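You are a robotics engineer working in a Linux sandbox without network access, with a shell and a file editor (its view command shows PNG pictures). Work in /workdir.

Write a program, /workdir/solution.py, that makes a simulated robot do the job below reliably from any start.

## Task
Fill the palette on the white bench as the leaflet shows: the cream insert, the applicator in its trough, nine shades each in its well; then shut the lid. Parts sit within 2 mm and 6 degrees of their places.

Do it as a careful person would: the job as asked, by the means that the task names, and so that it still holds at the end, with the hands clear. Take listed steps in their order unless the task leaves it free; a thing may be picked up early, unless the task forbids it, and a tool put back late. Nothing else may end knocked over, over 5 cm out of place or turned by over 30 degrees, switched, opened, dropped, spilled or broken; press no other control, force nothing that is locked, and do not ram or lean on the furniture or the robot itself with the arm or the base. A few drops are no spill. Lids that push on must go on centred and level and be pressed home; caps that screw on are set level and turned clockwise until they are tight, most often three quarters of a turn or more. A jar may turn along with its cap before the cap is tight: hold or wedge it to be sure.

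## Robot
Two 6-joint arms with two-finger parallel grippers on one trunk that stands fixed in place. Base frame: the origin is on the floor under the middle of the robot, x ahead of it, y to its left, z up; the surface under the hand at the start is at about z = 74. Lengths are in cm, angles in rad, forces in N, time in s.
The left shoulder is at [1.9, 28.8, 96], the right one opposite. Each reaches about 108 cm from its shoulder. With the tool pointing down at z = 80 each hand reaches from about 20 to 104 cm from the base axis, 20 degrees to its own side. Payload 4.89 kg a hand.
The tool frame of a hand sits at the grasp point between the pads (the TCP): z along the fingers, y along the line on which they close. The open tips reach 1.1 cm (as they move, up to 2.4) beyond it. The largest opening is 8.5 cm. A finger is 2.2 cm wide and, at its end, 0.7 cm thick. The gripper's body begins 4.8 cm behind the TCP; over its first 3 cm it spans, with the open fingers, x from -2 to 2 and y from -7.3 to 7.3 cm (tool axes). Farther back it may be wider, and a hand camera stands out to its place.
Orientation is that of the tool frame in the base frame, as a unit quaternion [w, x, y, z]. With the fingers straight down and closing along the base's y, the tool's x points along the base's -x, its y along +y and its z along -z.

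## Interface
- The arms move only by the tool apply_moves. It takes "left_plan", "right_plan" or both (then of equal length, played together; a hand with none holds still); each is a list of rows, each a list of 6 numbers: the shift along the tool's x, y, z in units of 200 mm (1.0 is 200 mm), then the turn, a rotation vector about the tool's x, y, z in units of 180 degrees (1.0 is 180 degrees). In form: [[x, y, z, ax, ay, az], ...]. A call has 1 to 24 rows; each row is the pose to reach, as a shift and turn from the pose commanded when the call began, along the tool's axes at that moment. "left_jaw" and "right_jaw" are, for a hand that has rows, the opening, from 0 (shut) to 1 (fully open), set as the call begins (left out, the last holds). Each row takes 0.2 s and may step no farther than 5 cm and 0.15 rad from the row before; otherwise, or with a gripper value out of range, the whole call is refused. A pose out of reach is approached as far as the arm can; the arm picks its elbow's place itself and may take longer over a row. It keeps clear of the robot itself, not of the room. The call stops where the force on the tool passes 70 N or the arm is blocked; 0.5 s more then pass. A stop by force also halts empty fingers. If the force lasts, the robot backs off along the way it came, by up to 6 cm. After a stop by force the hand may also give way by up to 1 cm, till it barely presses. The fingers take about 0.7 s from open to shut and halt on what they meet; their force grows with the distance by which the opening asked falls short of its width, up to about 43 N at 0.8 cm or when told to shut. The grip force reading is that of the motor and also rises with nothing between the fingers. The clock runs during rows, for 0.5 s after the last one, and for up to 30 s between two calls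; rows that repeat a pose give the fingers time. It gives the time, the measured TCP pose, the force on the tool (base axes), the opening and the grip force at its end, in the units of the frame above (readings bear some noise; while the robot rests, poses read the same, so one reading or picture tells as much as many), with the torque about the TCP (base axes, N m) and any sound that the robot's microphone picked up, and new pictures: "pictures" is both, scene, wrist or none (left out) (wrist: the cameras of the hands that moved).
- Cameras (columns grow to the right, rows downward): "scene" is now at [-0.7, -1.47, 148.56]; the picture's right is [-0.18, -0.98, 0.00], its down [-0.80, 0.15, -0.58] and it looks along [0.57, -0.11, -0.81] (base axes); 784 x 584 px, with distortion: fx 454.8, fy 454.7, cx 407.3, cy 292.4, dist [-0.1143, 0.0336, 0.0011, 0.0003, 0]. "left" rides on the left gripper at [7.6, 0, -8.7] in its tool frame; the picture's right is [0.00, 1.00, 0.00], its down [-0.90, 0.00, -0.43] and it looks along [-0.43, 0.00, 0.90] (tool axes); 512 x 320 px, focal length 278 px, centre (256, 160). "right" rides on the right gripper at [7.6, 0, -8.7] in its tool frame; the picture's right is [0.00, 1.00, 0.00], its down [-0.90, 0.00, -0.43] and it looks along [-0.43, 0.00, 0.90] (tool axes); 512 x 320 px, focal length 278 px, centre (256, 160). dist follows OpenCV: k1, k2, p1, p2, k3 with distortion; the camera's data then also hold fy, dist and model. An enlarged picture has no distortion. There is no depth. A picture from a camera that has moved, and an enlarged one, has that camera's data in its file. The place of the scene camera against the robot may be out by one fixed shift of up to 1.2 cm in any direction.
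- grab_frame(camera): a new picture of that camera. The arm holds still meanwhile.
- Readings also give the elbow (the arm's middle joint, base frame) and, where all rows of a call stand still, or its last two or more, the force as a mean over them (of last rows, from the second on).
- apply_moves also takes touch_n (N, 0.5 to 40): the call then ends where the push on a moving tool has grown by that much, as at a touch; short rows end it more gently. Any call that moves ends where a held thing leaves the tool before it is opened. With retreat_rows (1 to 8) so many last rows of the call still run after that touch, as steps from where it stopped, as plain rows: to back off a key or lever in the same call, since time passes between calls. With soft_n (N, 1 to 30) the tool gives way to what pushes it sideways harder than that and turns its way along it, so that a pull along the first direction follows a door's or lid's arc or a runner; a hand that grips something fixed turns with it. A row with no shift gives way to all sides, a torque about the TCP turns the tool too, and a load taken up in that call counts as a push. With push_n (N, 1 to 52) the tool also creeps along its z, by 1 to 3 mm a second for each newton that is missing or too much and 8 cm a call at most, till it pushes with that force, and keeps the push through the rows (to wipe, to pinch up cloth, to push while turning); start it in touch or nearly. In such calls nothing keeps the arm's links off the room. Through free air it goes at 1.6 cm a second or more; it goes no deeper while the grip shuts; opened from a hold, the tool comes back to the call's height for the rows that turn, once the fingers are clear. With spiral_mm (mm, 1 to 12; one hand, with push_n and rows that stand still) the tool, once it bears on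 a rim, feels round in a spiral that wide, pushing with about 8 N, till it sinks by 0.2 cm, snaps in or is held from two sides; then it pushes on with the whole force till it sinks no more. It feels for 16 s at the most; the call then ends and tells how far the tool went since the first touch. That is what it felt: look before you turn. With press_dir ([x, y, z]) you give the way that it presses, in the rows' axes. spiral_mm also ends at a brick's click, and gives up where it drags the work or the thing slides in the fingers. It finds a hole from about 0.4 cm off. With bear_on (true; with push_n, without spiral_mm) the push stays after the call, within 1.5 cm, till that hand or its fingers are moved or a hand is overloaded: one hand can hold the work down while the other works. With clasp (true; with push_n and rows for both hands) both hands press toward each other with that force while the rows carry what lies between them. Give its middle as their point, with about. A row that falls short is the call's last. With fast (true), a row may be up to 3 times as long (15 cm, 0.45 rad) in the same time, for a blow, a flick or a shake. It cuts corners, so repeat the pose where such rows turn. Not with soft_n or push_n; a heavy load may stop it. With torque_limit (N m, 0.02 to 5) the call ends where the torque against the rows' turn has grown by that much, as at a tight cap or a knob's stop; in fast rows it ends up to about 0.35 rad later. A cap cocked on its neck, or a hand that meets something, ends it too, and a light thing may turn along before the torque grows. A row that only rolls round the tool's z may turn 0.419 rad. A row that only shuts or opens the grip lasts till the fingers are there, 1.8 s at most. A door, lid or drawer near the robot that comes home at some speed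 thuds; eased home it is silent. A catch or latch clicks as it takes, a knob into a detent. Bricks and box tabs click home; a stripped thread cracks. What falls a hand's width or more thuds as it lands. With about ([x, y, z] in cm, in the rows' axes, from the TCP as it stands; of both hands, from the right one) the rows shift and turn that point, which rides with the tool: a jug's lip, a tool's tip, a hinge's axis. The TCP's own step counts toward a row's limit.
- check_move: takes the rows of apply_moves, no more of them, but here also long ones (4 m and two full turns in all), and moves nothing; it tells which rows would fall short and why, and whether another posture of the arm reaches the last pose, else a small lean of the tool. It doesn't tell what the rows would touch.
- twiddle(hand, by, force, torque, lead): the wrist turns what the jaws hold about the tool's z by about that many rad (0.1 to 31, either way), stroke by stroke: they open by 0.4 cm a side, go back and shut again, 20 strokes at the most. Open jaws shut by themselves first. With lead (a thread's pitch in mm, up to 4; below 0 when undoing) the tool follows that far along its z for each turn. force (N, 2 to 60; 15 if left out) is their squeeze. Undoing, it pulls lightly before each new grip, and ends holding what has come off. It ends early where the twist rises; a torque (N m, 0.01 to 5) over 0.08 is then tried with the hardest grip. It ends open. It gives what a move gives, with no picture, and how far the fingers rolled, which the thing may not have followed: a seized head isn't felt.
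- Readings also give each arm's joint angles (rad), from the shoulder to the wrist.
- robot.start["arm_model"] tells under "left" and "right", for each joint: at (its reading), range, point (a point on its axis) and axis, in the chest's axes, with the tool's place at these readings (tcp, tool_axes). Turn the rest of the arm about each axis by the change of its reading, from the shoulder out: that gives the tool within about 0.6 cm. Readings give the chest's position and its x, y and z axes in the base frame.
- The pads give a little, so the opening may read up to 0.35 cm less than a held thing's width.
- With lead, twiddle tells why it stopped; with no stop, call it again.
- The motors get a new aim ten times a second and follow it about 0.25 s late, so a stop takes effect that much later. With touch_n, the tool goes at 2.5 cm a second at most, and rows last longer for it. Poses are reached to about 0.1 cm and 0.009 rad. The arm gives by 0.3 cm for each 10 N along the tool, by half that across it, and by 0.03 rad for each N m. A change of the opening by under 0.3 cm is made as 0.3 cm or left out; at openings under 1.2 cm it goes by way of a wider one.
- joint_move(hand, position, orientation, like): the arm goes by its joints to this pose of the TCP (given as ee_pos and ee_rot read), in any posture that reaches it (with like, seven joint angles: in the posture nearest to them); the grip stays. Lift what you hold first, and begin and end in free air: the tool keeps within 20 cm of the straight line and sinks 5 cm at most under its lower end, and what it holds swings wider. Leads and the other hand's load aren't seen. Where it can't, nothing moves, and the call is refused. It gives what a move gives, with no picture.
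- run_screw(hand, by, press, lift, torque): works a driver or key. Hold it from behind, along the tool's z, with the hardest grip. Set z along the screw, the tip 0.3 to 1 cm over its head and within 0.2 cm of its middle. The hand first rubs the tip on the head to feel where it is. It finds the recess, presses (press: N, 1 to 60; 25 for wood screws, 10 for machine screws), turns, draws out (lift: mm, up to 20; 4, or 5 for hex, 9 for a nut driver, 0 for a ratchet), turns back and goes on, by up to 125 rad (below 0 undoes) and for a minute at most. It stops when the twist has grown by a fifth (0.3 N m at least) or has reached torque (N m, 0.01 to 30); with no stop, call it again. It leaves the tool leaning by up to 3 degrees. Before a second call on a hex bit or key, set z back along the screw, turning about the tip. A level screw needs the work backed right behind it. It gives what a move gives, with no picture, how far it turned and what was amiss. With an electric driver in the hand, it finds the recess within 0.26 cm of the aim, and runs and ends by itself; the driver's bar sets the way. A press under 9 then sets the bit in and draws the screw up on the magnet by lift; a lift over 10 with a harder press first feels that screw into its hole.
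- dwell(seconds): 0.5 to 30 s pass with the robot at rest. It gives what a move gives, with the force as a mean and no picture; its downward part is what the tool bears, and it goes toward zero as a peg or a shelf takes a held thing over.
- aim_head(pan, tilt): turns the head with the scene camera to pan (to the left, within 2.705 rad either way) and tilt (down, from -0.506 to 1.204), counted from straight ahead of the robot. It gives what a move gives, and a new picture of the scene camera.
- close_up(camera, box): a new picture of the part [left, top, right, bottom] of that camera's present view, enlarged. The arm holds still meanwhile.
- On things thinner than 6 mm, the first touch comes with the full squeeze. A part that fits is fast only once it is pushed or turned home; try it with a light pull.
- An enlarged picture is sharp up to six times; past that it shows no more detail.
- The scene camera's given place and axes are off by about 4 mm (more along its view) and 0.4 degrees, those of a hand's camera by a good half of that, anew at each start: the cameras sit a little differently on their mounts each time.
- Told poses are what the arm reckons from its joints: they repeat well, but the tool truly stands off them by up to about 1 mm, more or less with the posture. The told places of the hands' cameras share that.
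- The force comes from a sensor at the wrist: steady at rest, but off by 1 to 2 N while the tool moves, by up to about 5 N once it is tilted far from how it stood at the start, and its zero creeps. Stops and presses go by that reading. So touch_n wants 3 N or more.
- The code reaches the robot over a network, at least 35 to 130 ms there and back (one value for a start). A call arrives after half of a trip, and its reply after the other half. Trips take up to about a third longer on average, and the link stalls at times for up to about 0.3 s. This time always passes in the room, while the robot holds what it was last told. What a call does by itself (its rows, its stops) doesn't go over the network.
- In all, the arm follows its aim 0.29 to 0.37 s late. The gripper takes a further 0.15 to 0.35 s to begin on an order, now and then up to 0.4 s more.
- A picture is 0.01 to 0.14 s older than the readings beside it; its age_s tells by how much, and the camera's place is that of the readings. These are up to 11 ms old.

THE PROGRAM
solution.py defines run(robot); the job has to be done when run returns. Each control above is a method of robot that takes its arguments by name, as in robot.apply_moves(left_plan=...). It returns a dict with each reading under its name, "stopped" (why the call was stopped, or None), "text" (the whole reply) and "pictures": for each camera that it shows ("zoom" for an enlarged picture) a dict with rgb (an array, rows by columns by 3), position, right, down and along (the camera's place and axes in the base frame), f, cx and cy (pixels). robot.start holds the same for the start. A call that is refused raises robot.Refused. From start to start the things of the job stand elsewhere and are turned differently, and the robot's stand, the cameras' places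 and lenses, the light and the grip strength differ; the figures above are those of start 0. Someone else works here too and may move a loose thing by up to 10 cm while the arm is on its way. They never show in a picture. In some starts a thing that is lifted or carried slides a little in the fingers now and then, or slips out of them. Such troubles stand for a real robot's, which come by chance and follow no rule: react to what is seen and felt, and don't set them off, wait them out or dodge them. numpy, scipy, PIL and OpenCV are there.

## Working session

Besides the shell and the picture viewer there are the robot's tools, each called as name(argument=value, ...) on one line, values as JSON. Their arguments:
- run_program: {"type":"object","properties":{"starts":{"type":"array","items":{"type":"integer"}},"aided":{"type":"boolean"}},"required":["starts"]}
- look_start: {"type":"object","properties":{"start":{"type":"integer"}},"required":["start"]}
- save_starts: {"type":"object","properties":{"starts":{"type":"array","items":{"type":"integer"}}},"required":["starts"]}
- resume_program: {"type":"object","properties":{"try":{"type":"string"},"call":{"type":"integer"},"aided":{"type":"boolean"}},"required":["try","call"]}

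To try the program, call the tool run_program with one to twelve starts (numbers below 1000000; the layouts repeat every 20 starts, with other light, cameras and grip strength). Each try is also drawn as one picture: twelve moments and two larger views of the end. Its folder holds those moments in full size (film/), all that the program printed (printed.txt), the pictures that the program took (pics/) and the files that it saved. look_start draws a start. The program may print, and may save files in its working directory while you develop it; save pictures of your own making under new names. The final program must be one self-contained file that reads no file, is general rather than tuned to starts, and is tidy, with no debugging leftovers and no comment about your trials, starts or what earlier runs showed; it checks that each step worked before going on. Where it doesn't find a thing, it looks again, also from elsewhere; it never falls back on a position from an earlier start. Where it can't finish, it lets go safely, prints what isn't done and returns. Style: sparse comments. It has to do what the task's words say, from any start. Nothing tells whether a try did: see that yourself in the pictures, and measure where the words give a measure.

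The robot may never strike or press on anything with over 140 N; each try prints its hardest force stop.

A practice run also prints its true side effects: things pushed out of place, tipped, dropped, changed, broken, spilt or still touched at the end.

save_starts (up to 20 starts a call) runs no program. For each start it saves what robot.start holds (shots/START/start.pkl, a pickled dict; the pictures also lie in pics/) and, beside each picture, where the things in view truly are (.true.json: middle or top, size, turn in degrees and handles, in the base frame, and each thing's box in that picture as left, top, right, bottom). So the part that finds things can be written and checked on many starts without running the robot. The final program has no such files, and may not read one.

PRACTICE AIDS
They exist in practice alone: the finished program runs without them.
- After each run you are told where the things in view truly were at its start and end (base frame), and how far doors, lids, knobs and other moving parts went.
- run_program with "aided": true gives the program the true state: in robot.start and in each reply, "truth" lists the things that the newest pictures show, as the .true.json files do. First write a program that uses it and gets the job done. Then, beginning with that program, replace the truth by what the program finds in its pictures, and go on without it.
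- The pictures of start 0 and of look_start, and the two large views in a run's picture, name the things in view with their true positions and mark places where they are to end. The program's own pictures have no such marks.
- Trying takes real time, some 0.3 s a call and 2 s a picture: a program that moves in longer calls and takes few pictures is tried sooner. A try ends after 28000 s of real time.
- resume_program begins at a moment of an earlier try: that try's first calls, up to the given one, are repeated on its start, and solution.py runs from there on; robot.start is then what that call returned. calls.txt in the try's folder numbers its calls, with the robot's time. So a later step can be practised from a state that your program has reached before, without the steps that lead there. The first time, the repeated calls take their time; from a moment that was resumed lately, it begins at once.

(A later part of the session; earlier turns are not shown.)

```bash
cd /workdir && cat runs/012_start0/trace.txt | cut -c1-260
```

```text
[2] > survey  (palette insert applicator ivory peach lemon pink coral marigold lilac berry cocoa)
[8]  < spot palette V3 [57.  36.  75.4] 27 () -> None
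[8]  < spot palette V4 [57.   0.  75.4] 27 () -> (0.94 <47.86 -8.29 75.40 y-128.0 t0.000>)
[8]  < spot palette V5 [ 57.  -36.   75.4] 27 () -> (0.54 <47.57 -9.14 75.40 y-128.0 t0.000>)
[8]  < spot insert V3 [57.  36.  75.4] 27 () -> (0.34 <45.50 24.33 75.40 y6.0 t0.000>)
[8]  < spot insert V4 [57.   0.  75.4] 27 () -> (0.35 <45.50 24.33 75.40 y6.0 t0.000>)
[8]  < spot insert V5 [ 57.  -36.   75.4] 27 () -> (0.96 <60.00 -35.50 75.40 y0.0 t0.000>)
[8]  < spot applicator V3 [57.  36.  75.4] 27 () -> (0.83 <59.00 22.12 75.40 y96.0 t0.000>)
[8]  < spot applicator V4 [57.   0.  75.4] 27 () -> (0.86 <59.00 22.12 75.40 y96.0 t0.000>)
[8]  < spot applicator V5 [ 57.  -36.   75.4] 27 () -> None
[8]  < spot ivory V3 [57.  36.  75.4] 27 () -> (0.96 <42.60 27.70 75.40 y7.5 t0.000>)
[8]  < spot ivory V4 [57.   0.  75.4] 27 () -> (0.56 <80.10 -11.50 75.40 y75.0 t0.000>)
[8]  < spot ivory V5 [ 57.  -36.   75.4] 27 () -> (0.55 <83.10 -12.50 75.40 y75.0 t0.000>)
[8]  < spot peach V3 [57.  36.  75.4] 27 () -> None
[8]  < spot peach V4 [57.   0.  75.4] 27 () -> None
[8]  < spot peach V5 [ 57.  -36.   75.4] 27 () -> (0.98 <50.70 -35.60 75.40 y0.0 t0.000>)
[8]  < spot lemon V3 [57.  36.  75.4] 27 () -> None
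[8]  < spot lemon V4 [57.   0.  75.4] 27 () -> None
[8]  < spot lemon V5 [ 57.  -36.   75.4] 27 () -> (0.97 <44.60 -28.70 75.40 y0.0 t0.000>)
[8]  < spot pink V3 [57.  36.  75.4] 27 () -> (0.93 <49.70 14.50 75.40 y7.5 t0.000>)
[8]  < spot pink V4 [57.   0.  75.4] 27 () -> (0.93 <49.70 14.40 75.40 y7.5 t0.000>)
[8]  < spot pink V5 [ 57.  -36.   75.4] 27 () -> (0.52 <83.20 -18.80 75.40 y67.5 t0.000>)
[8]  < spot coral V3 [57.  36.  75.4] 27 () -> (0.98 <43.10 20.90 75.40 y0.0 t0.000>)
[8]  < spot coral V4 [57.   0.  75.4] 27 () -> (0.99 <43.10 20.90 75.40 y0.0 t0.000>)
[8]  < spot coral V5 [ 57.  -36.   75.4] 27 () -> (0.49 <82.70 -20.70 75.40 y0.0 t0.000>)
[8]  < spot marigold V3 [57.  36.  75.4] 27 () -> None
[8]  < spot marigold V4 [57.   0.  75.4] 27 () -> (0.54 <81.90 -23.40 75.40 y75.0 t0.000>)
[8]  < spot marigold V5 [ 57.  -36.   75.4] 27 () -> (0.98 <44.50 -42.40 75.40 y0.0 t0.000>)
[8]  < spot lilac V3 [57.  36.  75.4] 27 () -> (0.93 <48.60 28.20 75.40 y7.5 t0.000>)
[8]  < spot lilac V4 [57.   0.  75.4] 27 () -> (0.57 <80.30 -17.90 75.40 y75.0 t0.000>)
[8]  < spot lilac V5 [ 57.  -36.   75.4] 27 () -> (0.56 <80.30 -18.00 75.40 y75.0 t0.000>)
[8]  < spot berry V3 [57.  36.  75.4] 27 () -> None
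[8]  < spot berry V4 [57.   0.  75.4] 27 () -> None
[8]  < spot berry V5 [ 57.  -36.   75.4] 27 () -> (0.98 <50.70 -28.70 75.40 y0.0 t0.000>)
[8]  < spot cocoa V3 [57.  36.  75.4] 27 ([ 50.7 -35.6  75.4]) -> (0.98 <43.60 14.00 75.40 y0.0 t0.000>)
[8]  < spot cocoa V4 [57.   0.  75.4] 27 ([ 50.7 -35.6  75.4]) -> (0.98 <43.60 14.00 75.40 y0.0 t0.000>)
[8]  < spot cocoa V5 [ 57.  -36.   75.4] 27 ([ 50.7 -35.6  75.4]) -> (0.45 <76.40 -33.30 75.40 y0.0 t0.000>)
[8] < survey -> True
[8] > fill  insert
[8]  > prepare  right
[10]    < spot palette V6 [47.857 -8.286 75.2  ] 12 -> (0.82 <47.29 -8.29 75.20 y-128.0 t0.000>)
[10]    < fit (V6)  <47.29 -8.29 75.20 y-128.0 t0.000> (0.30 0.30 0.40 0.00 0.00 0.05) 0.50 -> (<47.66 -8.52 74.70 y-126.6 t0.001> 1.00)
[10]   < measure_palette  right -> V6
[12]    < feel_down_to right 76.69 -> True
[12]   < touch_front  right 0.00 -> 75.17
[20]   < spot palette V6 [47.658 -8.525 75.171] 2 -> (0.87 <47.37 -8.24 75.17 y-128.0 t0.000>)
[20]   < spot palette V7 [47.658 -8.525 75.171] 2 -> (0.68 <47.37 -8.52 75.17 y-128.0 t0.000>)
[20]   < spot palette V8 [47.658 -8.525 75.171] 2 -> (0.77 <48.23 -8.81 75.17 y-128.0 t0.000>)
[20]   < spot palette V9 [47.658 -8.525 75.171] 2 -> (0.82 <47.66 -7.95 75.17 y-128.0 t0.000>)
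[20]    < fit (V6)  <47.37 -8.24 75.17 y-128.0 t0.000> (0.30 0.30 0.40 0.01 0.01 0.03) 0.40 -> (<47.65 -8.52 74.70 y-126.6 t0.008> 1.00)
[20]    < fit (V7)  <47.37 -8.52 75.17 y-128.0 t0.000> (0.30 0.30 0.40 0.01 0.01 0.03) 0.40 -> (<47.74 -8.53 74.72 y-126.6 t0.007> 1.00)
[20]    < fit (V8)  <48.23 -8.81 75.17 y-128.0 t0.000> (0.30 0.30 0.40 0.01 0.01 0.03) 0.40 -> (<48.30 -8.56 74.64 y-126.7 t0.009> 1.00)
[20]    < fit (V9)  <47.66 -7.95 75.17 y-128.0 t0.000> (0.30 0.30 0.40 0.01 0.01 0.03) 0.40 -> (<47.68 -8.20 74.70 y-126.6 t0.006> 0.97)
[20]   < calibrate ((V6 <47.37 -8.24 75.17 y-128.0 t0.000>) (V7 <47.37 -8.52 75.17 y-128.0 t0.000>) (V8 <48.23 -8.81 75.17 y-128.0 t0.000>) (V9 <47.66 -7.95 75.17 y-128.0 t0.000>))  <47.66 -8.52 75.17 y-126.6 t0.000> -> ([ 0.265  0.07  -0.296 -0.011  0.004 -0.
[20]  < prepare -> None
[22]  < spot insert V10 [ 60.  -35.5  75.4] 2.80 () -> (0.97 <59.83 -35.17 75.40 y0.0 t0.000>)
[22]  < fit (V10)  <59.83 -35.17 75.40 y0.0 t0.000> (0.30 0.30 1.00 0.10 0.10 0.10) -> (<59.87 -35.17 75.59 y0.2 t0.009> 1.00)
[24]  < fit (V10 V11)  <59.87 -35.17 75.59 y0.2 t0.009> (0.30 0.30 0.60 0.20 0.20 0.10) -> (<59.86 -35.15 75.56 y0.2 t0.011> 1.00)
[27]   < feel_down_to right 77.23 -> False
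[28]   jaw 3.65 -> 4.03 16.90 lift 0.10 <59.92 -35.18 77.24 y0.1 t0.002>
[28]  < grip  right insert <59.86 -35.15 75.56 y0.2 t0.011> 0.00 -> <-0.06 0.00 -1.68 y0.0 t0.010>
[29]   < route  right <48.94 -9.00 79.30 y-36.1 t0.000> arr -> (<37.44 -22.90 79.30 y0.2 t0.000> <48.94 -9.00 79.30 y-36.1 t0.000>)
[33]    < fit (V12)  <48.89 -8.95 76.38 y-36.1 t0.010> (0.40 0.10 0.40 0.01 0.20 0.02) -> (<48.89 -8.89 76.14 y-35.8 t0.009> 0.97)
[33]   < in_hand  right V12 insert <-0.06 0.00 -1.68 y0.0 t0.010> -> <-0.09 0.05 -1.92 y0.3 t0.009>
[34]    < fit (V13)  <48.04 -8.35 75.17 y-126.1 t0.000> (0.15 0.15 0.02 0.00 0.00 0.01) -> (<47.99 -8.34 75.16 y-126.1 t0.000> 1.00)
[34]   < find_place  right V12 insert <-0.09 0.05 -1.92 y0.3 t0.009> -> <48.84 -8.95 74.99 y-126.1 t0.000>
[37]   < feel_down_to right 77.55 0.15 -> False
[39]   settle 2 [ 0.007 -0.017  0.053 -0.006  0.    -0.003]
[40]    < fit (V14)  <48.85 -8.93 75.58 y-35.9 t0.007> (0.40 0.10 0.40 0.01 0.20 0.02) -> (<48.85 -8.94 75.57 y-35.9 t0.009> 0.97)
[40]    < fit (V14)  <48.84 -8.93 75.58 y-35.9 t0.007> (0.20 0.10 0.02 0.01 0.01 0.02) 0.15 -> (<48.85 -8.93 75.57 y-35.9 t0.009> 0.97)
[40]   < in_hand  right V14 insert <-0.09 0.05 -1.92 y0.3 t0.009> -> <-0.08 0.05 -1.93 y0.3 t0.009>
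[41]   < feel_down_to right 76.94 -> True
[42]   jaw 4.73 -> 4.75 0.00 lift -0.10 <48.84 -9.04 77.01 y-36.3 t0.006>
[42]  < put_in  right insert <-0.06 0.00 -1.68 y0.0 t0.010> -> <48.84 -8.95 74.99 y-126.1 t0.000>
[46]   < fit (V15 V16)  <48.84 -8.95 74.99 y-126.1 t0.000> (0.20 0.20 0.30 0.10 0.10 0.05) 0.20 -> (<48.86 -8.99 75.01 y-125.9 t0.008> 0.92)
[46]  < check  right insert <48.84 -8.95 74.99 y-126.1 t0.000> -> <48.86 -8.99 75.01 y-125.9 t0.008>
[46]  < is_seated insert <48.86 -8.99 75.01 y-125.9 t0.008> <48.84 -8.95 74.99 y-126.1 t0.000> -> True
[46] < fill -> None
[46] > fill  applicator
[47]  > prepare  left
[49]    < spot palette V17 [47.987 -8.335 75.2  ] 12 -> (0.96 <47.99 -8.34 75.20 y-128.0 t0.000>)
[49]    < fit (V17)  <47.99 -8.34 75.20 y-128.0 t0.000> (0.30 0.30 0.40 0.00 0.00 0.05) 0.50 -> (<47.99 -8.38 75.29 y-126.4 t0.000> 1.00)
[49]   < measure_palette  left -> V17
[51]    < feel_down_to left 76.69 -> True
[51]   < touch_front  left 0.00 -> 75.18
[59]   < spot palette V17 [47.99  -8.384 75.184] 2 -> (0.96 <47.99 -8.38 75.18 y-128.0 t0.000>)
[59]   < spot palette V18 [47.99  -8.384 75.184] 2 -> (0.84 <47.99 -8.38 75.18 y-128.0 t0.000>)
[59]   < spot palette V19 [47.99  -8.384 75.184] 2 -> (0.86 <47.99 -8.38 75.18 y-128.0 t0.000>)
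[59]   < spot palette V20 [47.99  -8.384 75.184] 2 -> (0.89 <47.99 -8.38 75.18 y-128.0 t0.000>)
[59]    < fit (V17)  <47.99 -8.38 75.18 y-128.0 t0.000> (0.30 0.30 0.40 0.01 0.01 0.03) 0.40 -> (<47.99 -8.38 75.30 y-126.4 t0.003> 1.00)
[59]    < fit (V18)  <47.99 -8.38 75.18 y-128.0 t0.000> (0.30 0.30 0.40 0.01 0.01 0.03) 0.40 -> (<47.97 -8.35 75.32 y-126.4 t0.003> 1.00)
[59]    < fit (V19)  <47.99 -8.38 75.18 y-128.0 t0.000> (0.30 0.30 0.40 0.01 0.01 0.03) 0.40 -> (<47.90 -8.31 75.29 y-126.4 t0.004> 1.00)
[59]    < fit (V20)  <47.99 -8.38 75.18 y-128.0 t0.000> (0.30 0.30 0.40 0.01 0.01 0.03) 0.40 -> (<47.96 -8.39 75.22 y-126.3 t0.008> 1.00)
[59]   < calibrate ((V17 <47.99 -8.38 75.18 y-128.0 t0.000>) (V18 <47.99 -8.38 75.18 y-128.0 t0.000>) (V19 <47.99 -8.38 75.18 y-128.0 t0.000>) (V20 <47.99 -8.38 75.18 y-128.0 t0.000>))  <47.99 -8.38 75.18 y-126.4 t0.000> -> ([-0.038 -0.121  0.126 -0.001  0.001
[59]  < prepare -> None
[61]  < spot applicator V21 [59.    22.125 75.4  ] 2.80 () -> (0.90 <58.25 21.62 75.40 y96.0 t0.000>)
[61]  < fit (V21)  <58.25 21.62 75.40 y96.0 t0.000> (0.30 0.30 1.00 0.10 0.10 0.10) -> (<58.27 21.84 75.71 y95.1 t0.024> 1.00)
[63]  < fit (V21 V22)  <58.27 21.84 75.71 y95.1 t0.024> (0.30 0.30 0.60 0.20 0.20 0.10) -> (<58.25 21.84 75.74 y95.1 t0.041> 1.00)
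[66]   < feel_down_to left 77.60 -> False
[67]   jaw 0.30 -> 0.69 42.80 lift -0.20 <58.25 21.86 77.62 y-84.9 t0.002>
[67]  < grip  left applicator <58.25 21.84 75.74 y95.1 t0.041> -1.48 -> <0.02 -0.00 -1.88 y-0.0 t0.041>
[68]   < route  left <43.27 -5.00 79.49 y54.0 t0.000> arr -> (<43.27 -5.00 79.49 y54.0 t0.000>)
[70]    < fit (V23)  <43.28 -5.03 77.70 y54.0 t0.049> (0.40 0.10 0.40 0.01 0.20 0.02) -> (<43.20 -5.03 77.82 y54.4 t0.047> 0.79)
[70]    < fit (V23)  <43.28 -5.03 77.70 y54.4 t0.281> (0.40 0.10 0.40 0.01 0.20 0.02) -> (<43.28 -4.96 78.18 y54.6 t0.160> 0.71)
[70]    < fit (V23)  <43.28 -5.03 77.70 y53.6 t0.326> (0.40 0.10 0.40 0.01 0.20 0.02) -> (<43.48 -4.65 77.94 y55.3 t0.225> 0.67)
[70]    < fit (V23)  <42.99 -5.43 77.71 y54.0 t0.049> (0.40 0.10 0.40 0.01 0.20 0.02) -> (<42.94 -5.49 78.14 y53.7 t0.215> 0.75)
[70]    < fit (V23)  <42.99 -5.43 77.71 y54.4 t0.281> (0.40 0.10 0.40 0.01 0.20 0.02) -> (<42.82 -5.61 78.53 y54.6 t0.057> 0.67)
[70]    < fit (V23)  <42.99 -5.43 77.71 y53.6 t0.326> (0.40 0.10 0.40 0.01 0.20 0.02) -> (<42.72 -5.73 77.96 y55.0 t0.364> 0.67)
[70]    < fit (V23)  <43.58 -4.63 77.69 y54.0 t0.049> (0.40 0.10 0.40 0.01 0.20 0.02) -> (<43.71 -4.32 77.50 y54.5 t0.157> 0.58)
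[70]    < fit (V23)  <43.58 -4.63 77.69 y54.4 t0.281> (0.40 0.10 0.40 0.01 0.20 0.02) -> (<43.30 -4.94 78.14 y54.6 t0.168> 0.71)
[70]    < fit (V23)  <43.58 -4.63 77.69 y53.6 t0.326> (0.40 0.10 0.40 0.01 0.20 0.02) -> (<43.50 -4.71 78.00 y55.2 t0.404> 0.46)
[70]    < fit (V23)  <42.70 -5.84 77.72 y54.0 t0.049> (0.40 0.10 0.40 0.01 0.20 0.02) -> (<42.84 -5.69 76.72 y55.9 t1.108> 0.58)
[70]    < fit (V23)  <42.70 -5.84 77.72 y54.4 t0.281> (0.40 0.10 0.40 0.01 0.20 0.02) -> (<42.56 -6.00 78.53 y53.9 t0.103> 0.75)
[70]    < fit (V23)  <42.70 -5.84 77.72 y53.6 t0.326> (0.40 0.10 0.40 0.01 0.20 0.02) -> (<42.83 -5.65 77.73 y53.4 t0.399> 0.58)
[70]    < fit (V23)  <43.87 -4.22 77.68 y54.0 t0.049> (0.40 0.10 0.40 0.01 0.20 0.02) -> (<43.86 -4.18 77.84 y54.3 t0.044> 0.67)
[70]    < fit (V23)  <43.87 -4.22 77.68 y54.4 t0.281> (0.40 0.10 0.40 0.01 0.20 0.02) -> (<43.68 -4.41 78.40 y55.1 t0.047> 0.54)
[70]    < fit (V23)  <43.87 -4.22 77.68 y53.6 t0.326> (0.40 0.10 0.40 0.01 0.20 0.02) -> (<43.68 -4.49 77.97 y55.5 t0.345> 0.67)
[70]    < fit (V23)  <43.26 -4.97 77.70 y54.0 t0.049> (0.20 0.10 0.02 0.01 0.01 0.02) 0.15 -> (<43.27 -4.99 77.71 y54.6 t0.046> 0.75)
[70]   < in_hand  left V23 applicator <0.02 -0.00 -1.88 y-0.0 t0.041> -> <0.05 0.03 -1.87 y0.6 t0.039>
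[71]    < fit (V24)  <47.94 -8.36 75.18 y-126.0 t0.000> (0.15 0.15 0.02 0.00 0.00 0.01) -> (<47.99 -8.30 75.17 y-126.1 t0.000> 1.00)
[71]   < find_place  left V23 applicator <0.05 0.03 -1.87 y0.6 t0.039> -> <43.34 -4.91 74.68 y-126.1 t0.000>
[74]   < feel_down_to left 77.69 0.15 -> False
[81]   settle 7 [ 0.034 -0.056 -0.01   0.001  0.002  0.001]
[82]    < fit (V25)  <43.28 -4.90 75.83 y53.8 t0.039> (0.40 0.10 0.40 0.01 0.20 0.02) -> (<43.26 -4.96 75.91 y53.6 t0.039> 0.71)
[82]    < fit (V25)  <43.28 -4.90 75.83 y54.1 t0.294> (0.40 0.10 0.40 0.01 0.20 0.02) -> (<43.34 -4.86 76.23 y53.6 t0.184> 0.75)
[82]    < fit (V25)  <43.28 -4.90 75.83 y53.5 t0.310> (0.40 0.10 0.40 0.01 0.20 0.02) -> (<43.23 -4.94 76.24 y52.9 t0.344> 0.62)
[82]    < fit (V25)  <42.99 -5.30 75.84 y53.8 t0.039> (0.40 0.10 0.40 0.01 0.20 0.02) -> (<42.85 -5.53 76.29 y54.5 t0.178> 0.62)
[82]    < fit (V25)  <42.99 -5.30 75.84 y54.1 t0.294> (0.40 0.10 0.40 0.01 0.20 0.02) -> (<42.70 -5.69 76.06 y55.2 t0.925> 0.67)
[82]    < fit (V25)  <42.99 -5.30 75.84 y53.5 t0.310> (0.40 0.10 0.40 0.01 0.20 0.02) -> (<42.83 -5.55 76.09 y54.7 t0.306> 0.62)
[82]    < fit (V25)  <43.58 -4.50 75.83 y53.8 t0.039> (0.40 0.10 0.40 0.01 0.20 0.02) -> (<43.65 -4.44 75.82 y53.6 t0.145> 0.58)
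[82]    < fit (V25)  <43.58 -4.50 75.83 y54.1 t0.294> (0.40 0.10 0.40 0.01 0.20 0.02) -> (<43.35 -4.84 76.19 y53.6 t0.191> 0.75)
[82]    < fit (V25)  <43.58 -4.50 75.83 y53.5 t0.310> (0.40 0.10 0.40 0.01 0.20 0.02) -> (<43.30 -4.85 76.12 y52.7 t0.328> 0.50)
[82]    < fit (V25)  <42.69 -5.71 75.84 y53.8 t0.039> (0.40 0.10 0.40 0.01 0.20 0.02) -> (<42.79 -5.60 75.57 y54.8 t0.056> 0.67)
[82]    < fit (V25)  <42.69 -5.71 75.84 y54.1 t0.294> (0.40 0.10 0.40 0.01 0.20 0.02) -> (<42.61 -5.83 76.47 y54.7 t0.130> 0.58)
[82]    < fit (V25)  <42.69 -5.71 75.84 y53.5 t0.310> (0.40 0.10 0.40 0.01 0.20 0.02) -> (<42.79 -5.59 75.87 y55.1 t0.401> 0.75)
[82]    < fit (V25)  <43.87 -4.09 75.83 y53.8 t0.039> (0.40 0.10 0.40 0.01 0.20 0.02) -> (<43.70 -4.32 76.36 y52.5 t0.053> 0.54)
[82]    < fit (V25)  <43.87 -4.09 75.83 y54.1 t0.294> (0.40 0.10 0.40 0.01 0.20 0.02) -> (<43.69 -4.32 76.48 y52.7 t0.038> 0.75)
[82]    < fit (V25)  <43.87 -4.09 75.83 y53.5 t0.310> (0.40 0.10 0.40 0.01 0.20 0.02) -> (<44.03 -3.89 75.60 y52.6 t0.243> 0.62)
[82]   < in_hand  left V25 applicator <0.05 0.03 -1.87 y0.6 t0.039> -> <0.11 0.01 -1.47 y0.4 t0.183>
[83]   < route  left <43.29 -5.01 79.80 y53.5 t0.000> arr -> (<43.29 -5.01 79.80 y53.5 t0.000>)
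[85]    < fit (V26)  <43.33 -4.86 78.37 y53.6 t0.184> (0.40 0.10 0.40 0.01 0.20 0.02) -> (<43.26 -4.96 78.53 y53.9 t0.145> 0.62)
[85]    < fit (V26)  <43.33 -4.86 78.37 y54.0 t0.482> (0.40 0.10 0.40 0.01 0.20 0.02) -> (<43.27 -4.95 78.50 y53.9 t0.153> 0.67)
[85]    < fit (V26)  <43.33 -4.86 78.37 y53.3 t0.125> (0.40 0.10 0.40 0.01 0.20 0.02) -> (<43.39 -4.79 78.39 y53.9 t0.171> 0.62)
[85]    < fit (V26)  <43.04 -5.26 78.28 y53.6 t0.184> (0.40 0.10 0.40 0.01 0.20 0.02) -> (<42.91 -5.44 78.67 y53.9 t0.057> 0.58)
[85]    < fit (V26)  <43.04 -5.26 78.28 y54.0 t0.482> (0.40 0.10 0.40 0.01 0.20 0.02) -> (<42.87 -5.50 79.25 y53.8 t0.094> 0.62)
[85]    < fit (V26)  <43.04 -5.26 78.28 y53.3 t0.125> (0.40 0.10 0.40 0.01 0.20 0.02) -> (<42.94 -5.44 78.39 y53.3 t0.212> 0.71)
[85]    < fit (V26)  <43.62 -4.47 78.46 y53.6 t0.184> (0.40 0.10 0.40 0.01 0.20 0.02) -> (<43.88 -4.12 78.28 y53.8 t0.073> 0.50)
[85]    < fit (V26)  <43.62 -4.47 78.46 y54.0 t0.482> (0.40 0.10 0.40 0.01 0.20 0.02) -> (<43.27 -4.93 78.91 y53.7 t0.424> 0.64)
[85]    < fit (V26)  <43.62 -4.47 78.46 y53.3 t0.125> (0.40 0.10 0.40 0.01 0.20 0.02) -> (<43.69 -4.43 78.67 y55.0 t0.180> 0.54)
< truncated lines 151-287 >
...77.52 y-36.4 t0.021> (0.40 0.10 0.40 0.01 0.20 0.02) -> (<51.31 -14.84 77.49 y-35.7 t0.028> 1.00)
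[183]    < fit (V53)  <51.28 -14.82 77.52 y-36.4 t0.021> (0.20 0.10 0.02 0.01 0.01 0.02) 0.15 -> (<51.29 -14.82 77.52 y-35.7 t0.022> 1.00)
[183]   < in_hand  right V53 lemon <0.01 -0.00 -1.92 y-0.0 t0.021> -> <0.04 0.06 -1.92 y0.6 t0.023>
[184]    < fit (V53)  <49.57 -13.68 74.99 y-126.2 t0.000> (0.15 0.15 0.02 0.00 0.00 0.01) -> (<49.61 -13.68 74.99 y-126.1 t0.000> 1.00)
[184]   < find_place  right V53 lemon <0.04 0.06 -1.92 y0.6 t0.023> -> <49.61 -13.68 75.04 y-126.1 t0.000>
[187]   < feel_down_to right 77.66 0.15 -> False
[188]   settle 1 [-0.017 -0.013 -0.03   0.001  0.003  0.001]
[189]    < fit (V55)  <49.63 -13.68 75.77 y-36.2 t0.025> (0.40 0.10 0.40 0.01 0.20 0.02) -> (<49.26 -13.27 76.52 y-36.3 t0.091> 0.93)
[189]   < in_hand  right V55 lemon <0.04 0.06 -1.92 y0.6 t0.023> -> <-0.50 0.16 -1.17 y0.6 t0.094>
[190]   < route  right <51.49 -15.32 79.46 y-36.7 t0.000> arr -> (<51.49 -15.32 79.46 y-36.7 t0.000>)
[192]    < fit (V56)  <51.19 -14.91 78.28 y-36.3 t0.097> (0.40 0.10 0.40 0.01 0.20 0.02) -> (<51.17 -14.86 78.33 y-36.7 t0.086> 1.00)
[192]    < fit (V56)  <51.19 -14.88 78.28 y-36.3 t0.097> (0.20 0.10 0.02 0.01 0.01 0.02) 0.15 -> (<51.20 -14.88 78.28 y-36.7 t0.095> 1.00)
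[192]   < in_hand  right V56 lemon <-0.50 0.16 -1.17 y0.6 t0.094> -> <-0.51 0.20 -1.17 y0.2 t0.092>
[193]    < fit (V56)  <49.57 -13.68 74.99 y-126.2 t0.000> (0.15 0.15 0.02 0.00 0.00 0.01) -> (<49.60 -13.67 74.99 y-126.1 t0.000> 1.00)
[193]   < find_place  right V56 lemon <-0.51 0.20 -1.17 y0.2 t0.092> -> <49.60 -13.67 75.04 y-126.1 t0.000>
[196]   < feel_down_to right 77.66 0.15 -> False
[203]   settle 7 [ 0.005 -0.012  0.06  -0.001 -0.004  0.001]
[204]    < fit (V58)  <49.61 -13.66 76.44 y-36.2 t0.097> (0.40 0.10 0.40 0.01 0.20 0.02) -> (<49.58 -13.65 76.52 y-36.1 t0.096> 1.00)
[204]    < fit (V58)  <49.61 -13.68 76.44 y-36.2 t0.097> (0.20 0.10 0.02 0.01 0.01 0.02) 0.15 -> (<49.62 -13.69 76.44 y-36.1 t0.095> 1.00)
[204]   < in_hand  right V58 lemon <-0.51 0.20 -1.17 y0.2 t0.092> -> <-0.49 0.18 -1.17 y0.3 t0.091>
[205]   jaw 3.25 -> 3.33 0.20 lift 0.30 <49.92 -14.12 77.61 y-36.4 t0.004>
[205]  < put_in  right lemon <0.01 -0.00 -1.92 y-0.0 t0.021> -> <49.60 -13.67 75.04 y-126.1 t0.000>
[209]   < fit (V59 V60)  <49.60 -13.67 75.04 y-126.1 t0.000> (0.20 0.20 0.30 0.10 0.10 0.05) 0.20 -> (<49.60 -13.71 74.98 y-125.1 t0.030> 1.00)
[209]  < check  right lemon <49.60 -13.67 75.04 y-126.1 t0.000> -> <49.60 -13.71 74.98 y-125.1 t0.030>
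[209]  < is_seated lemon <49.60 -13.71 74.98 y-125.1 t0.030> <49.60 -13.67 75.04 y-126.1 t0.000> -> True
[209] < fill -> None
[209] > fill  pink
[212]  < spot pink V61 [49.7 14.5 75.4] 2.80 () -> (0.68 <49.20 14.20 75.40 y7.5 t0.000>)
[212]  < fit (V61)  <49.20 14.20 75.40 y7.5 t0.000> (0.30 0.30 1.00 0.10 0.10 0.10) -> (<49.17 14.21 75.59 y5.2 t0.007> 1.00)
[214]  < fit (V61 V62)  <49.17 14.21 75.59 y5.2 t0.007> (0.30 0.30 0.60 0.20 0.20 0.10) -> (<49.13 14.23 75.83 y5.3 t0.007> 1.00)
[217]   < feel_down_to left 77.67 -> False
[218]   jaw 2.20 -> 2.61 17.00 lift 0.10 <49.13 14.23 77.71 y5.3 t0.002>
[218]  < grip  left pink <49.13 14.23 75.83 y5.3 t0.007> 0.09 -> <-0.00 0.00 -1.88 y0.0 t0.007>
[219]   < route  left <52.45 -7.37 79.47 y-36.2 t0.000> arr -> (<52.45 -7.37 79.47 y-36.2 t0.000>)
[221]    < fit (V63)  <52.54 -7.35 77.51 y-36.1 t0.007> (0.40 0.10 0.40 0.01 0.20 0.02) -> (<52.16 -6.96 78.13 y-35.1 t0.096> 0.88)
[221]   < in_hand  left V63 pink <-0.00 0.00 -1.88 y0.0 t0.007> -> <-0.55 0.09 -1.27 y1.0 t0.093>
[222]    < fit (V63)  <50.83 -6.19 75.00 y-126.2 t0.000> (0.15 0.15 0.02 0.00 0.00 0.01) -> (<50.78 -6.25 75.00 y-126.1 t0.000> 1.00)
[222]   < find_place  left V63 pink <-0.55 0.09 -1.27 y1.0 t0.093> -> <50.78 -6.25 75.05 y-126.1 t0.000>
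[225]   < feel_down_to left 77.67 0.15 -> False
[229]   settle 4 [ 0.003  0.011 -0.017  0.003 -0.001 -0.003]
[230]    < fit (V65)  <50.77 -6.27 76.42 y-35.9 t0.094> (0.40 0.10 0.40 0.01 0.20 0.02) -> (<50.62 -6.11 76.85 y-35.9 t0.145> 0.88)
[230]   < in_hand  left V65 pink <-0.55 0.09 -1.27 y1.0 t0.093> -> <-0.77 0.12 -0.84 y1.1 t0.144>
[231]   < route  left <52.98 -7.98 79.47 y-37.2 t0.000> arr -> (<52.98 -7.98 79.47 y-37.2 t0.000>)
[233]    < fit (V66)  <52.46 -7.44 78.64 y-36.3 t0.143> (0.40 0.10 0.40 0.01 0.20 0.02) -> (<52.48 -7.46 78.48 y-36.5 t0.116> 0.75)
[233]    < fit (V66)  <52.46 -7.44 78.64 y-36.4 t0.158> (0.40 0.10 0.40 0.01 0.20 0.02) -> (<52.48 -7.47 78.47 y-36.5 t0.114> 0.75)
[233]    < fit (V66)  <52.46 -7.44 78.64 y-36.1 t0.443> (0.40 0.10 0.40 0.01 0.20 0.02) -> (<52.06 -7.13 78.68 y-36.4 t0.268> 0.75)
[233]    < fit (V66)  <52.06 -7.14 78.71 y-36.3 t0.143> (0.40 0.10 0.40 0.01 0.20 0.02) -> (<52.33 -7.33 78.57 y-36.1 t0.265> 0.69)
[233]    < fit (V66)  <52.06 -7.14 78.71 y-36.4 t0.158> (0.40 0.10 0.40 0.01 0.20 0.02) -> (<52.06 -7.12 78.53 y-36.7 t0.807> 0.50)
[233]    < fit (V66)  <52.06 -7.14 78.71 y-36.1 t0.443> (0.40 0.10 0.40 0.01 0.20 0.02) -> (<51.93 -6.95 79.04 y-36.6 t0.493> 0.64)
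[233]    < fit (V66)  <52.86 -7.73 78.57 y-36.3 t0.143> (0.40 0.10 0.40 0.01 0.20 0.02) -> (<53.38 -8.36 77.43 y-35.6 t0.266> 0.69)
[233]    < fit (V66)  <52.86 -7.73 78.57 y-36.4 t0.158> (0.40 0.10 0.40 0.01 0.20 0.02) -> (<52.30 -7.24 79.49 y-36.6 t0.554> 0.73)
[233]    < fit (V66)  <52.86 -7.73 78.57 y-36.1 t0.443> (0.40 0.10 0.40 0.01 0.20 0.02) -> (<53.09 -8.10 77.75 y-36.8 t0.311> 0.75)
[233]    < fit (V66)  <51.66 -6.85 78.78 y-36.3 t0.143> (0.40 0.10 0.40 0.01 0.20 0.02) -> (<51.54 -6.66 79.26 y-37.4 t0.270> 0.69)
[233]    < fit (V66)  <51.66 -6.85 78.78 y-36.4 t0.158> (0.40 0.10 0.40 0.01 0.20 0.02) -> (<51.66 -6.74 79.24 y-38.1 t0.148> 0.56)
[233]    < fit (V66)  <51.66 -6.85 78.78 y-36.1 t0.443> (0.40 0.10 0.40 0.01 0.20 0.02) -> (<51.40 -6.58 79.14 y-39.0 t0.497> 0.50)
[233]    < fit (V66)  <53.26 -8.02 78.50 y-36.3 t0.143> (0.40 0.10 0.40 0.01 0.20 0.02) -> (<53.73 -8.64 77.90 y-36.9 t0.073> 0.44)
[233]    < fit (V66)  <53.26 -8.02 78.50 y-36.4 t0.158> (0.40 0.10 0.40 0.01 0.20 0.02) -> (<53.50 -8.44 77.79 y-35.6 t0.875> 0.56)
[233]    < fit (V66)  <53.26 -8.02 78.50 y-36.1 t0.443> (0.40 0.10 0.40 0.01 0.20 0.02) -> (<52.84 -7.67 78.97 y-36.2 t0.609> 0.56)
[233]    < fit (V66)  <52.41 -7.42 78.64 y-36.3 t0.143> (0.20 0.10 0.02 0.01 0.01 0.02) 0.15 -> (<52.40 -7.37 78.65 y-36.3 t0.142> 0.75)
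[233]   < in_hand  left V66 pink <-0.77 0.12 -0.84 y1.1 t0.144> -> <-0.86 0.13 -0.83 y1.0 t0.143>
[234]    < fit (V66)  <50.83 -6.19 75.00 y-126.2 t0.000> (0.15 0.15 0.02 0.00 0.00 0.01) -> (<50.76 -6.21 75.00 y-126.2 t0.000> 1.00)
[234]   < find_place  left V66 pink <-0.86 0.13 -0.83 y1.0 t0.143> -> <50.76 -6.21 75.05 y-126.2 t0.000>
[237]   < feel_down_to left 77.67 0.15 -> False
[241]   settle 4 [ 0.019 -0.001 -0.057  0.003 -0.001 -0.   ]
[242]    < fit (V68)  <50.76 -6.21 76.90 y-36.2 t0.144> (0.40 0.10 0.40 0.01 0.20 0.02) -> (<50.84 -6.24 76.91 y-36.2 t0.138> 0.80)
[242]    < fit (V68)  <50.76 -6.21 76.90 y-36.3 t0.156> (0.40 0.10 0.40 0.01 0.20 0.02) -> (<50.84 -6.24 76.91 y-36.1 t0.138> 0.75)
[242]    < fit (V68)  <50.76 -6.21 76.90 y-36.1 t0.444> (0.40 0.10 0.40 0.01 0.20 0.02) -> (<50.84 -6.25 76.73 y-35.8 t0.236> 0.62)
[242]    < fit (V68)  <50.36 -5.92 76.98 y-36.2 t0.144> (0.40 0.10 0.40 0.01 0.20 0.02) -> (<50.10 -5.73 76.50 y-35.8 t0.927> 0.69)
[242]    < fit (V68)  <50.36 -5.92 76.98 y-36.3 t0.156> (0.40 0.10 0.40 0.01 0.20 0.02) -> (<50.59 -6.11 76.72 y-35.7 t0.377> 0.50)
[242]    < fit (V68)  <50.36 -5.92 76.98 y-36.1 t0.444> (0.40 0.10 0.40 0.01 0.20 0.02) -> (<50.67 -6.14 76.66 y-35.9 t0.471> 0.62)
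[242]    < fit (V68)  <51.16 -6.51 76.83 y-36.2 t0.144> (0.40 0.10 0.40 0.01 0.20 0.02) -> (<50.95 -6.36 76.68 y-36.0 t0.112> 0.75)
[242]    < fit (V68)  <51.16 -6.51 76.83 y-36.3 t0.156> (0.40 0.10 0.40 0.01 0.20 0.02) -> (<50.95 -6.36 76.68 y-36.0 t0.112> 0.81)
[242]    < fit (V68)  <50.87 -6.30 76.88 y-36.2 t0.144> (0.20 0.10 0.02 0.01 0.01 0.02) 0.15 -> (<50.85 -6.25 76.89 y-36.2 t0.142> 0.81)
[242]   < in_hand  left V68 pink <-0.86 0.13 -0.83 y1.0 t0.143> -> <-0.77 0.16 -0.84 y1.1 t0.141>
[243]   jaw 3.25 -> 3.33 0.10 lift -0.30 <51.37 -6.85 77.73 y-37.2 t0.004>
[243]  < put_in  left pink <-0.00 0.00 -1.88 y0.0 t0.007> -> <50.76 -6.21 75.05 y-126.2 t0.000>
[247]   < fit (V69 V70)  <50.76 -6.21 75.05 y-126.2 t0.000> (0.20 0.20 0.30 0.10 0.10 0.05) 0.20 -> (<50.62 -6.14 75.20 y-127.4 t0.087> 0.62)
[247]   < spot pink V70 [50.761 -6.21  75.054] 1.50 -> (0.66 <51.36 -6.81 75.05 y52.5 t0.000>)
[247]   < fit (V69 V70)  <51.36 -6.81 75.20 y52.5 t0.000> (0.30 0.30 0.60 0.20 0.20 0.10) -> (<51.33 -6.73 75.41 y50.3 t0.151> 1.00)
[247]  < check  left pink <50.76 -6.21 75.05 y-126.2 t0.000> -> <51.33 -6.73 75.41 y50.3 t0.151>
[247]  < is_seated pink <51.33 -6.73 75.41 y50.3 t0.151> <50.76 -6.21 75.05 y-126.2 t0.000> -> False
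[247]  > pinch_home  left <51.33 -6.73 75.41 y50.3 t0.151> <50.76 -6.21 75.05 y-126.2 t0.000>
[249]   < feel_down_to left 77.60 -> False
[250]   jaw 2.20 -> 2.21 0.00 lift 0.20 <50.75 -6.31 77.64 y53.9 t0.004>
[251]   jaw 3.20 -> 3.20 0.00 lift 0.10 <50.75 -6.32 77.59 y53.9 t0.004>
[251]  < pinch_home -> None
[255]   < fit (V71 V72)  <50.76 -6.21 75.05 y-126.2 t0.000> (0.20 0.20 0.30 0.10 0.10 0.05) 0.20 -> (<50.77 -6.23 75.12 y-125.9 t0.003> 1.00)
[255]  < check  left pink <50.76 -6.21 75.05 y-126.2 t0.000> -> <50.77 -6.23 75.12 y-125.9 t0.003>
[255]  < is_seated pink <50.77 -6.23 75.12 y-125.9 t0.003> <50.76 -6.21 75.05 y-126.2 t0.000> -> True
[255] < fill -> None
[255] > fill  coral
[257]  < spot coral V73 [43.1 20.9 75.4] 2.80 () -> (0.99 <42.70 20.50 75.40 y0.0 t0.000>)
[257]  < fit (V73)  <42.70 20.50 75.40 y0.0 t0.000> (0.30 0.30 1.00 0.10 0.10 0.10) -> (<42.63 20.52 75.62 y0.0 t0.003> 1.00)
[259]  < fit (V73 V74)  <42.63 20.52 75.62 y0.0 t0.003> (0.30 0.30 0.60 0.20 0.20 0.10) -> (<42.60 20.54 75.79 y-0.1 t0.002> 1.00)
[262]   < feel_down_to left 77.63 -> False
[263]   jaw 2.20 -> 2.61 20.90 lift 0.10 <42.60 20.47 77.66 y0.0 t0.002>
[263]  < grip  left coral <42.60 20.54 75.79 y-0.1 t0.002> 0.00 -> <0.00 0.00 -1.87 y-0.0 t0.000>
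[264]   < route  left <50.44 -10.11 79.47 y-36.2 t0.000> arr -> (<50.44 -10.11 79.47 y-36.2 t0.000>)
[266]    < fit (V75)  <50.38 -10.14 77.64 y-36.1 t0.007> (0.40 0.10 0.40 0.01 0.20 0.02) -> (<50.40 -10.19 77.35 y-36.1 t0.055> 0.94)
[266]   < in_hand  left V75 coral <0.00 0.00 -1.87 y-0.0 t0.000> -> <0.05 -0.03 -2.16 y0.0 t0.056>
[267]    < fit (V75)  <48.83 -8.93 75.00 y-126.2 t0.000> (0.15 0.15 0.02 0.00 0.00 0.01) -> (<48.79 -8.97 75.01 y-126.2 t0.000> 1.00)
[267]   < find_place  left V75 coral <0.05 -0.03 -2.16 y0.0 t0.056> -> <48.79 -8.97 75.06 y-126.2 t0.000>
[270]   < feel_down_to left 77.86 0.15 -> False
[273]   !! stopped in row 4 (left hand): the held thing left the tool; the commanded pose is now the measured one
[273]   settle 3 [ 0.011  0.035 -0.046 -0.006  0.    -0.001]
[273]  < put_in  left coral <0.00 0.00 -1.87 y-0.0 t0.000> -> None
[274]  jaw 3.40 -> 3.43 0.10 lift -0.40 <48.73 -8.94 77.92 y-36.1 t0.009>
[278]  < spot coral V77 [48.73  -8.94  75.184] 2.80 () -> (0.69 <49.03 -8.64 75.18 y0.0 t0.000>)
[278]  < fit (V77)  <49.03 -8.64 75.18 y0.0 t0.000> (0.30 0.30 1.00 0.10 0.10 0.10) -> (<48.94 -8.61 75.51 y-0.0 t0.111> 1.00)
[280]  < fit (V77 V78)  <48.94 -8.61 75.51 y-0.0 t0.111> (0.30 0.30 0.60 0.20 0.20 0.10) -> (<49.01 -8.59 75.15 y-3.7 t0.137> 1.00)
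[283]   < feel_down_to right 76.99 -> True
[283]  < grip  right coral <49.01 -8.59 75.15 y-3.7 t0.137> -0.00 -> None
[285]  < spot coral V79 [49.01  -8.594 75.146] 2.80 () -> (0.69 <48.91 -8.89 75.15 y0.0 t0.000>)
[285]  < fit (V79)  <48.91 -8.89 75.15 y0.0 t0.000> (0.30 0.30 1.00 0.10 0.10 0.10) -> (<48.88 -8.83 75.51 y-0.0 t0.112> 1.00)
[287]  < fit (V79 V80)  <48.88 -8.83 75.51 y-0.0 t0.112> (0.30 0.30 0.60 0.20 0.20 0.10) -> (<48.91 -8.81 75.30 y-2.1 t0.169> 0.88)
[290]   < feel_down_to right 77.14 -> True
[291]   jaw 2.20 -> 2.21 0.00 lift 2.80 <48.93 -8.77 77.48 y0.0 t0.006>
[292]   jaw 3.40 -> 3.40 0.00 lift 0.00 <48.92 -8.78 77.40 y0.0 t0.007>
[292]  < grip  right coral <48.91 -8.81 75.30 y-2.1 t0.169> -0.00 -> None
[294]  < spot coral V81 [48.91  -8.806 75.301] 2.80 () -> (0.68 <48.81 -8.91 75.30 y0.0 t0.000>)
[294]  < fit (V81)  <48.81 -8.91 75.30 y0.0 t0.000> (0.30 0.30 1.00 0.10 0.10 0.10) -> (<48.85 -8.89 75.08 y-0.0 t0.021> 1.00)
[296]  < fit (V81 V82)  <48.85 -8.89 75.08 y-0.0 t0.021> (0.30 0.30 0.60 0.20 0.20 0.10) -> (<48.87 -8.84 74.96 y-1.8 t0.020> 1.00)
[299]   < feel_down_to right 76.80 -> True
[299]  < grip  right coral <48.87 -8.84 74.96 y-1.8 t0.020> -0.00 -> None
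[301]  < spot coral V83 [48.867 -8.836 74.958] 2.80 () -> (0.69 <48.77 -9.04 74.96 y0.0 t0.000>)
[301]  < fit (V83)  <48.77 -9.04 74.96 y0.0 t0.000> (0.30 0.30 1.00 0.10 0.10 0.10) -> (<48.75 -8.99 75.08 y0.0 t0.007> 1.00)
[303]  < fit (V83 V84)  <48.75 -8.99 75.08 y0.0 t0.007> (0.30 0.30 0.60 0.20 0.20 0.10) -> (<48.76 -8.97 75.00 y-2.3 t0.020> 1.00)
[306]   < feel_down_to right 76.84 -> True
[306]  < grip  right coral <48.76 -8.97 75.00 y-2.3 t0.020> 0.00 -> None
[308]  < spot coral V85 [48.756 -8.973 75.001] 2.80 () -> (0.98 <48.46 -8.97 75.00 y0.0 t0.000>)
[308]  < fit (V85)  <48.46 -8.97 75.00 y0.0 t0.000> (0.30 0.30 1.00 0.10 0.10 0.10) -> (<48.48 -8.95 75.08 y-0.0 t0.006> 1.00)
[310]  < fit (V85 V86)  <48.48 -8.95 75.08 y-0.0 t0.006> (0.30 0.30 0.60 0.20 0.20 0.10) -> (<48.47 -8.91 75.11 y2.1 t0.013> 0.88)
[313]   < feel_down_to right 76.95 -> True
[313]  < grip  right coral <48.47 -8.91 75.11 y2.1 t0.013> -0.00 -> None
[315]  < spot coral V87 [48.472 -8.911 75.111] 2.80 () -> (0.69 <48.47 -9.21 75.11 y0.0 t0.000>)
[315]  < fit (V87)  <48.47 -9.21 75.11 y0.0 t0.000> (0.30 0.30 1.00 0.10 0.10 0.10) -> (<48.49 -9.21 75.10 y0.0 t0.009> 1.00)
[317]  < fit (V87 V88)  <48.49 -9.21 75.10 y0.0 t0.009> (0.30 0.30 0.60 0.20 0.20 0.10) -> (<48.50 -9.17 75.02 y-2.2 t0.010> 0.75)
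[320]   < feel_down_to right 76.86 -> True
[320]  < grip  right coral <48.50 -9.17 75.02 y-2.2 t0.010> 0.00 -> None
[322]  < spot coral V89 [48.496 -9.171 75.021] 2.80 () -> (0.69 <48.40 -9.27 75.02 y0.0 t0.000>)
[322]  < fit (V89)  <48.40 -9.27 75.02 y0.0 t0.000> (0.30 0.30 1.00 0.10 0.10 0.10) -> (<48.36 -9.24 75.08 y-0.0 t0.006> 1.00)
[324]  < fit (V89 V90)  <48.36 -9.24 75.08 y-0.0 t0.006> (0.30 0.30 0.60 0.20 0.20 0.10) -> (<48.36 -9.21 75.05 y-1.5 t0.015> 1.00)
[327]   < feel_down_to right 76.89 -> True
[327]  < grip  right coral <48.36 -9.21 75.05 y-1.5 t0.015> -0.00 -> None
[329]  < spot coral V91 [48.36  -9.215 75.049] 2.80 () -> (0.68 <48.36 -9.31 75.05 y0.0 t0.000>)
[329]  < fit (V91)  <48.36 -9.31 75.05 y0.0 t0.000> (0.30 0.30 1.00 0.10 0.10 0.10) -> (<48.31 -9.34 75.09 y0.0 t0.014> 1.00)
[331]  < fit (V91 V92)  <48.31 -9.34 75.09 y0.0 t0.014> (0.30 0.30 0.60 0.20 0.20 0.10) -> (<48.31 -9.30 75.06 y-2.6 t0.010> 0.75)
[334]   < feel_down_to right 76.90 -> True
[334]  < grip  right coral <48.31 -9.30 75.06 y-2.6 t0.010> 0.00 -> None
```

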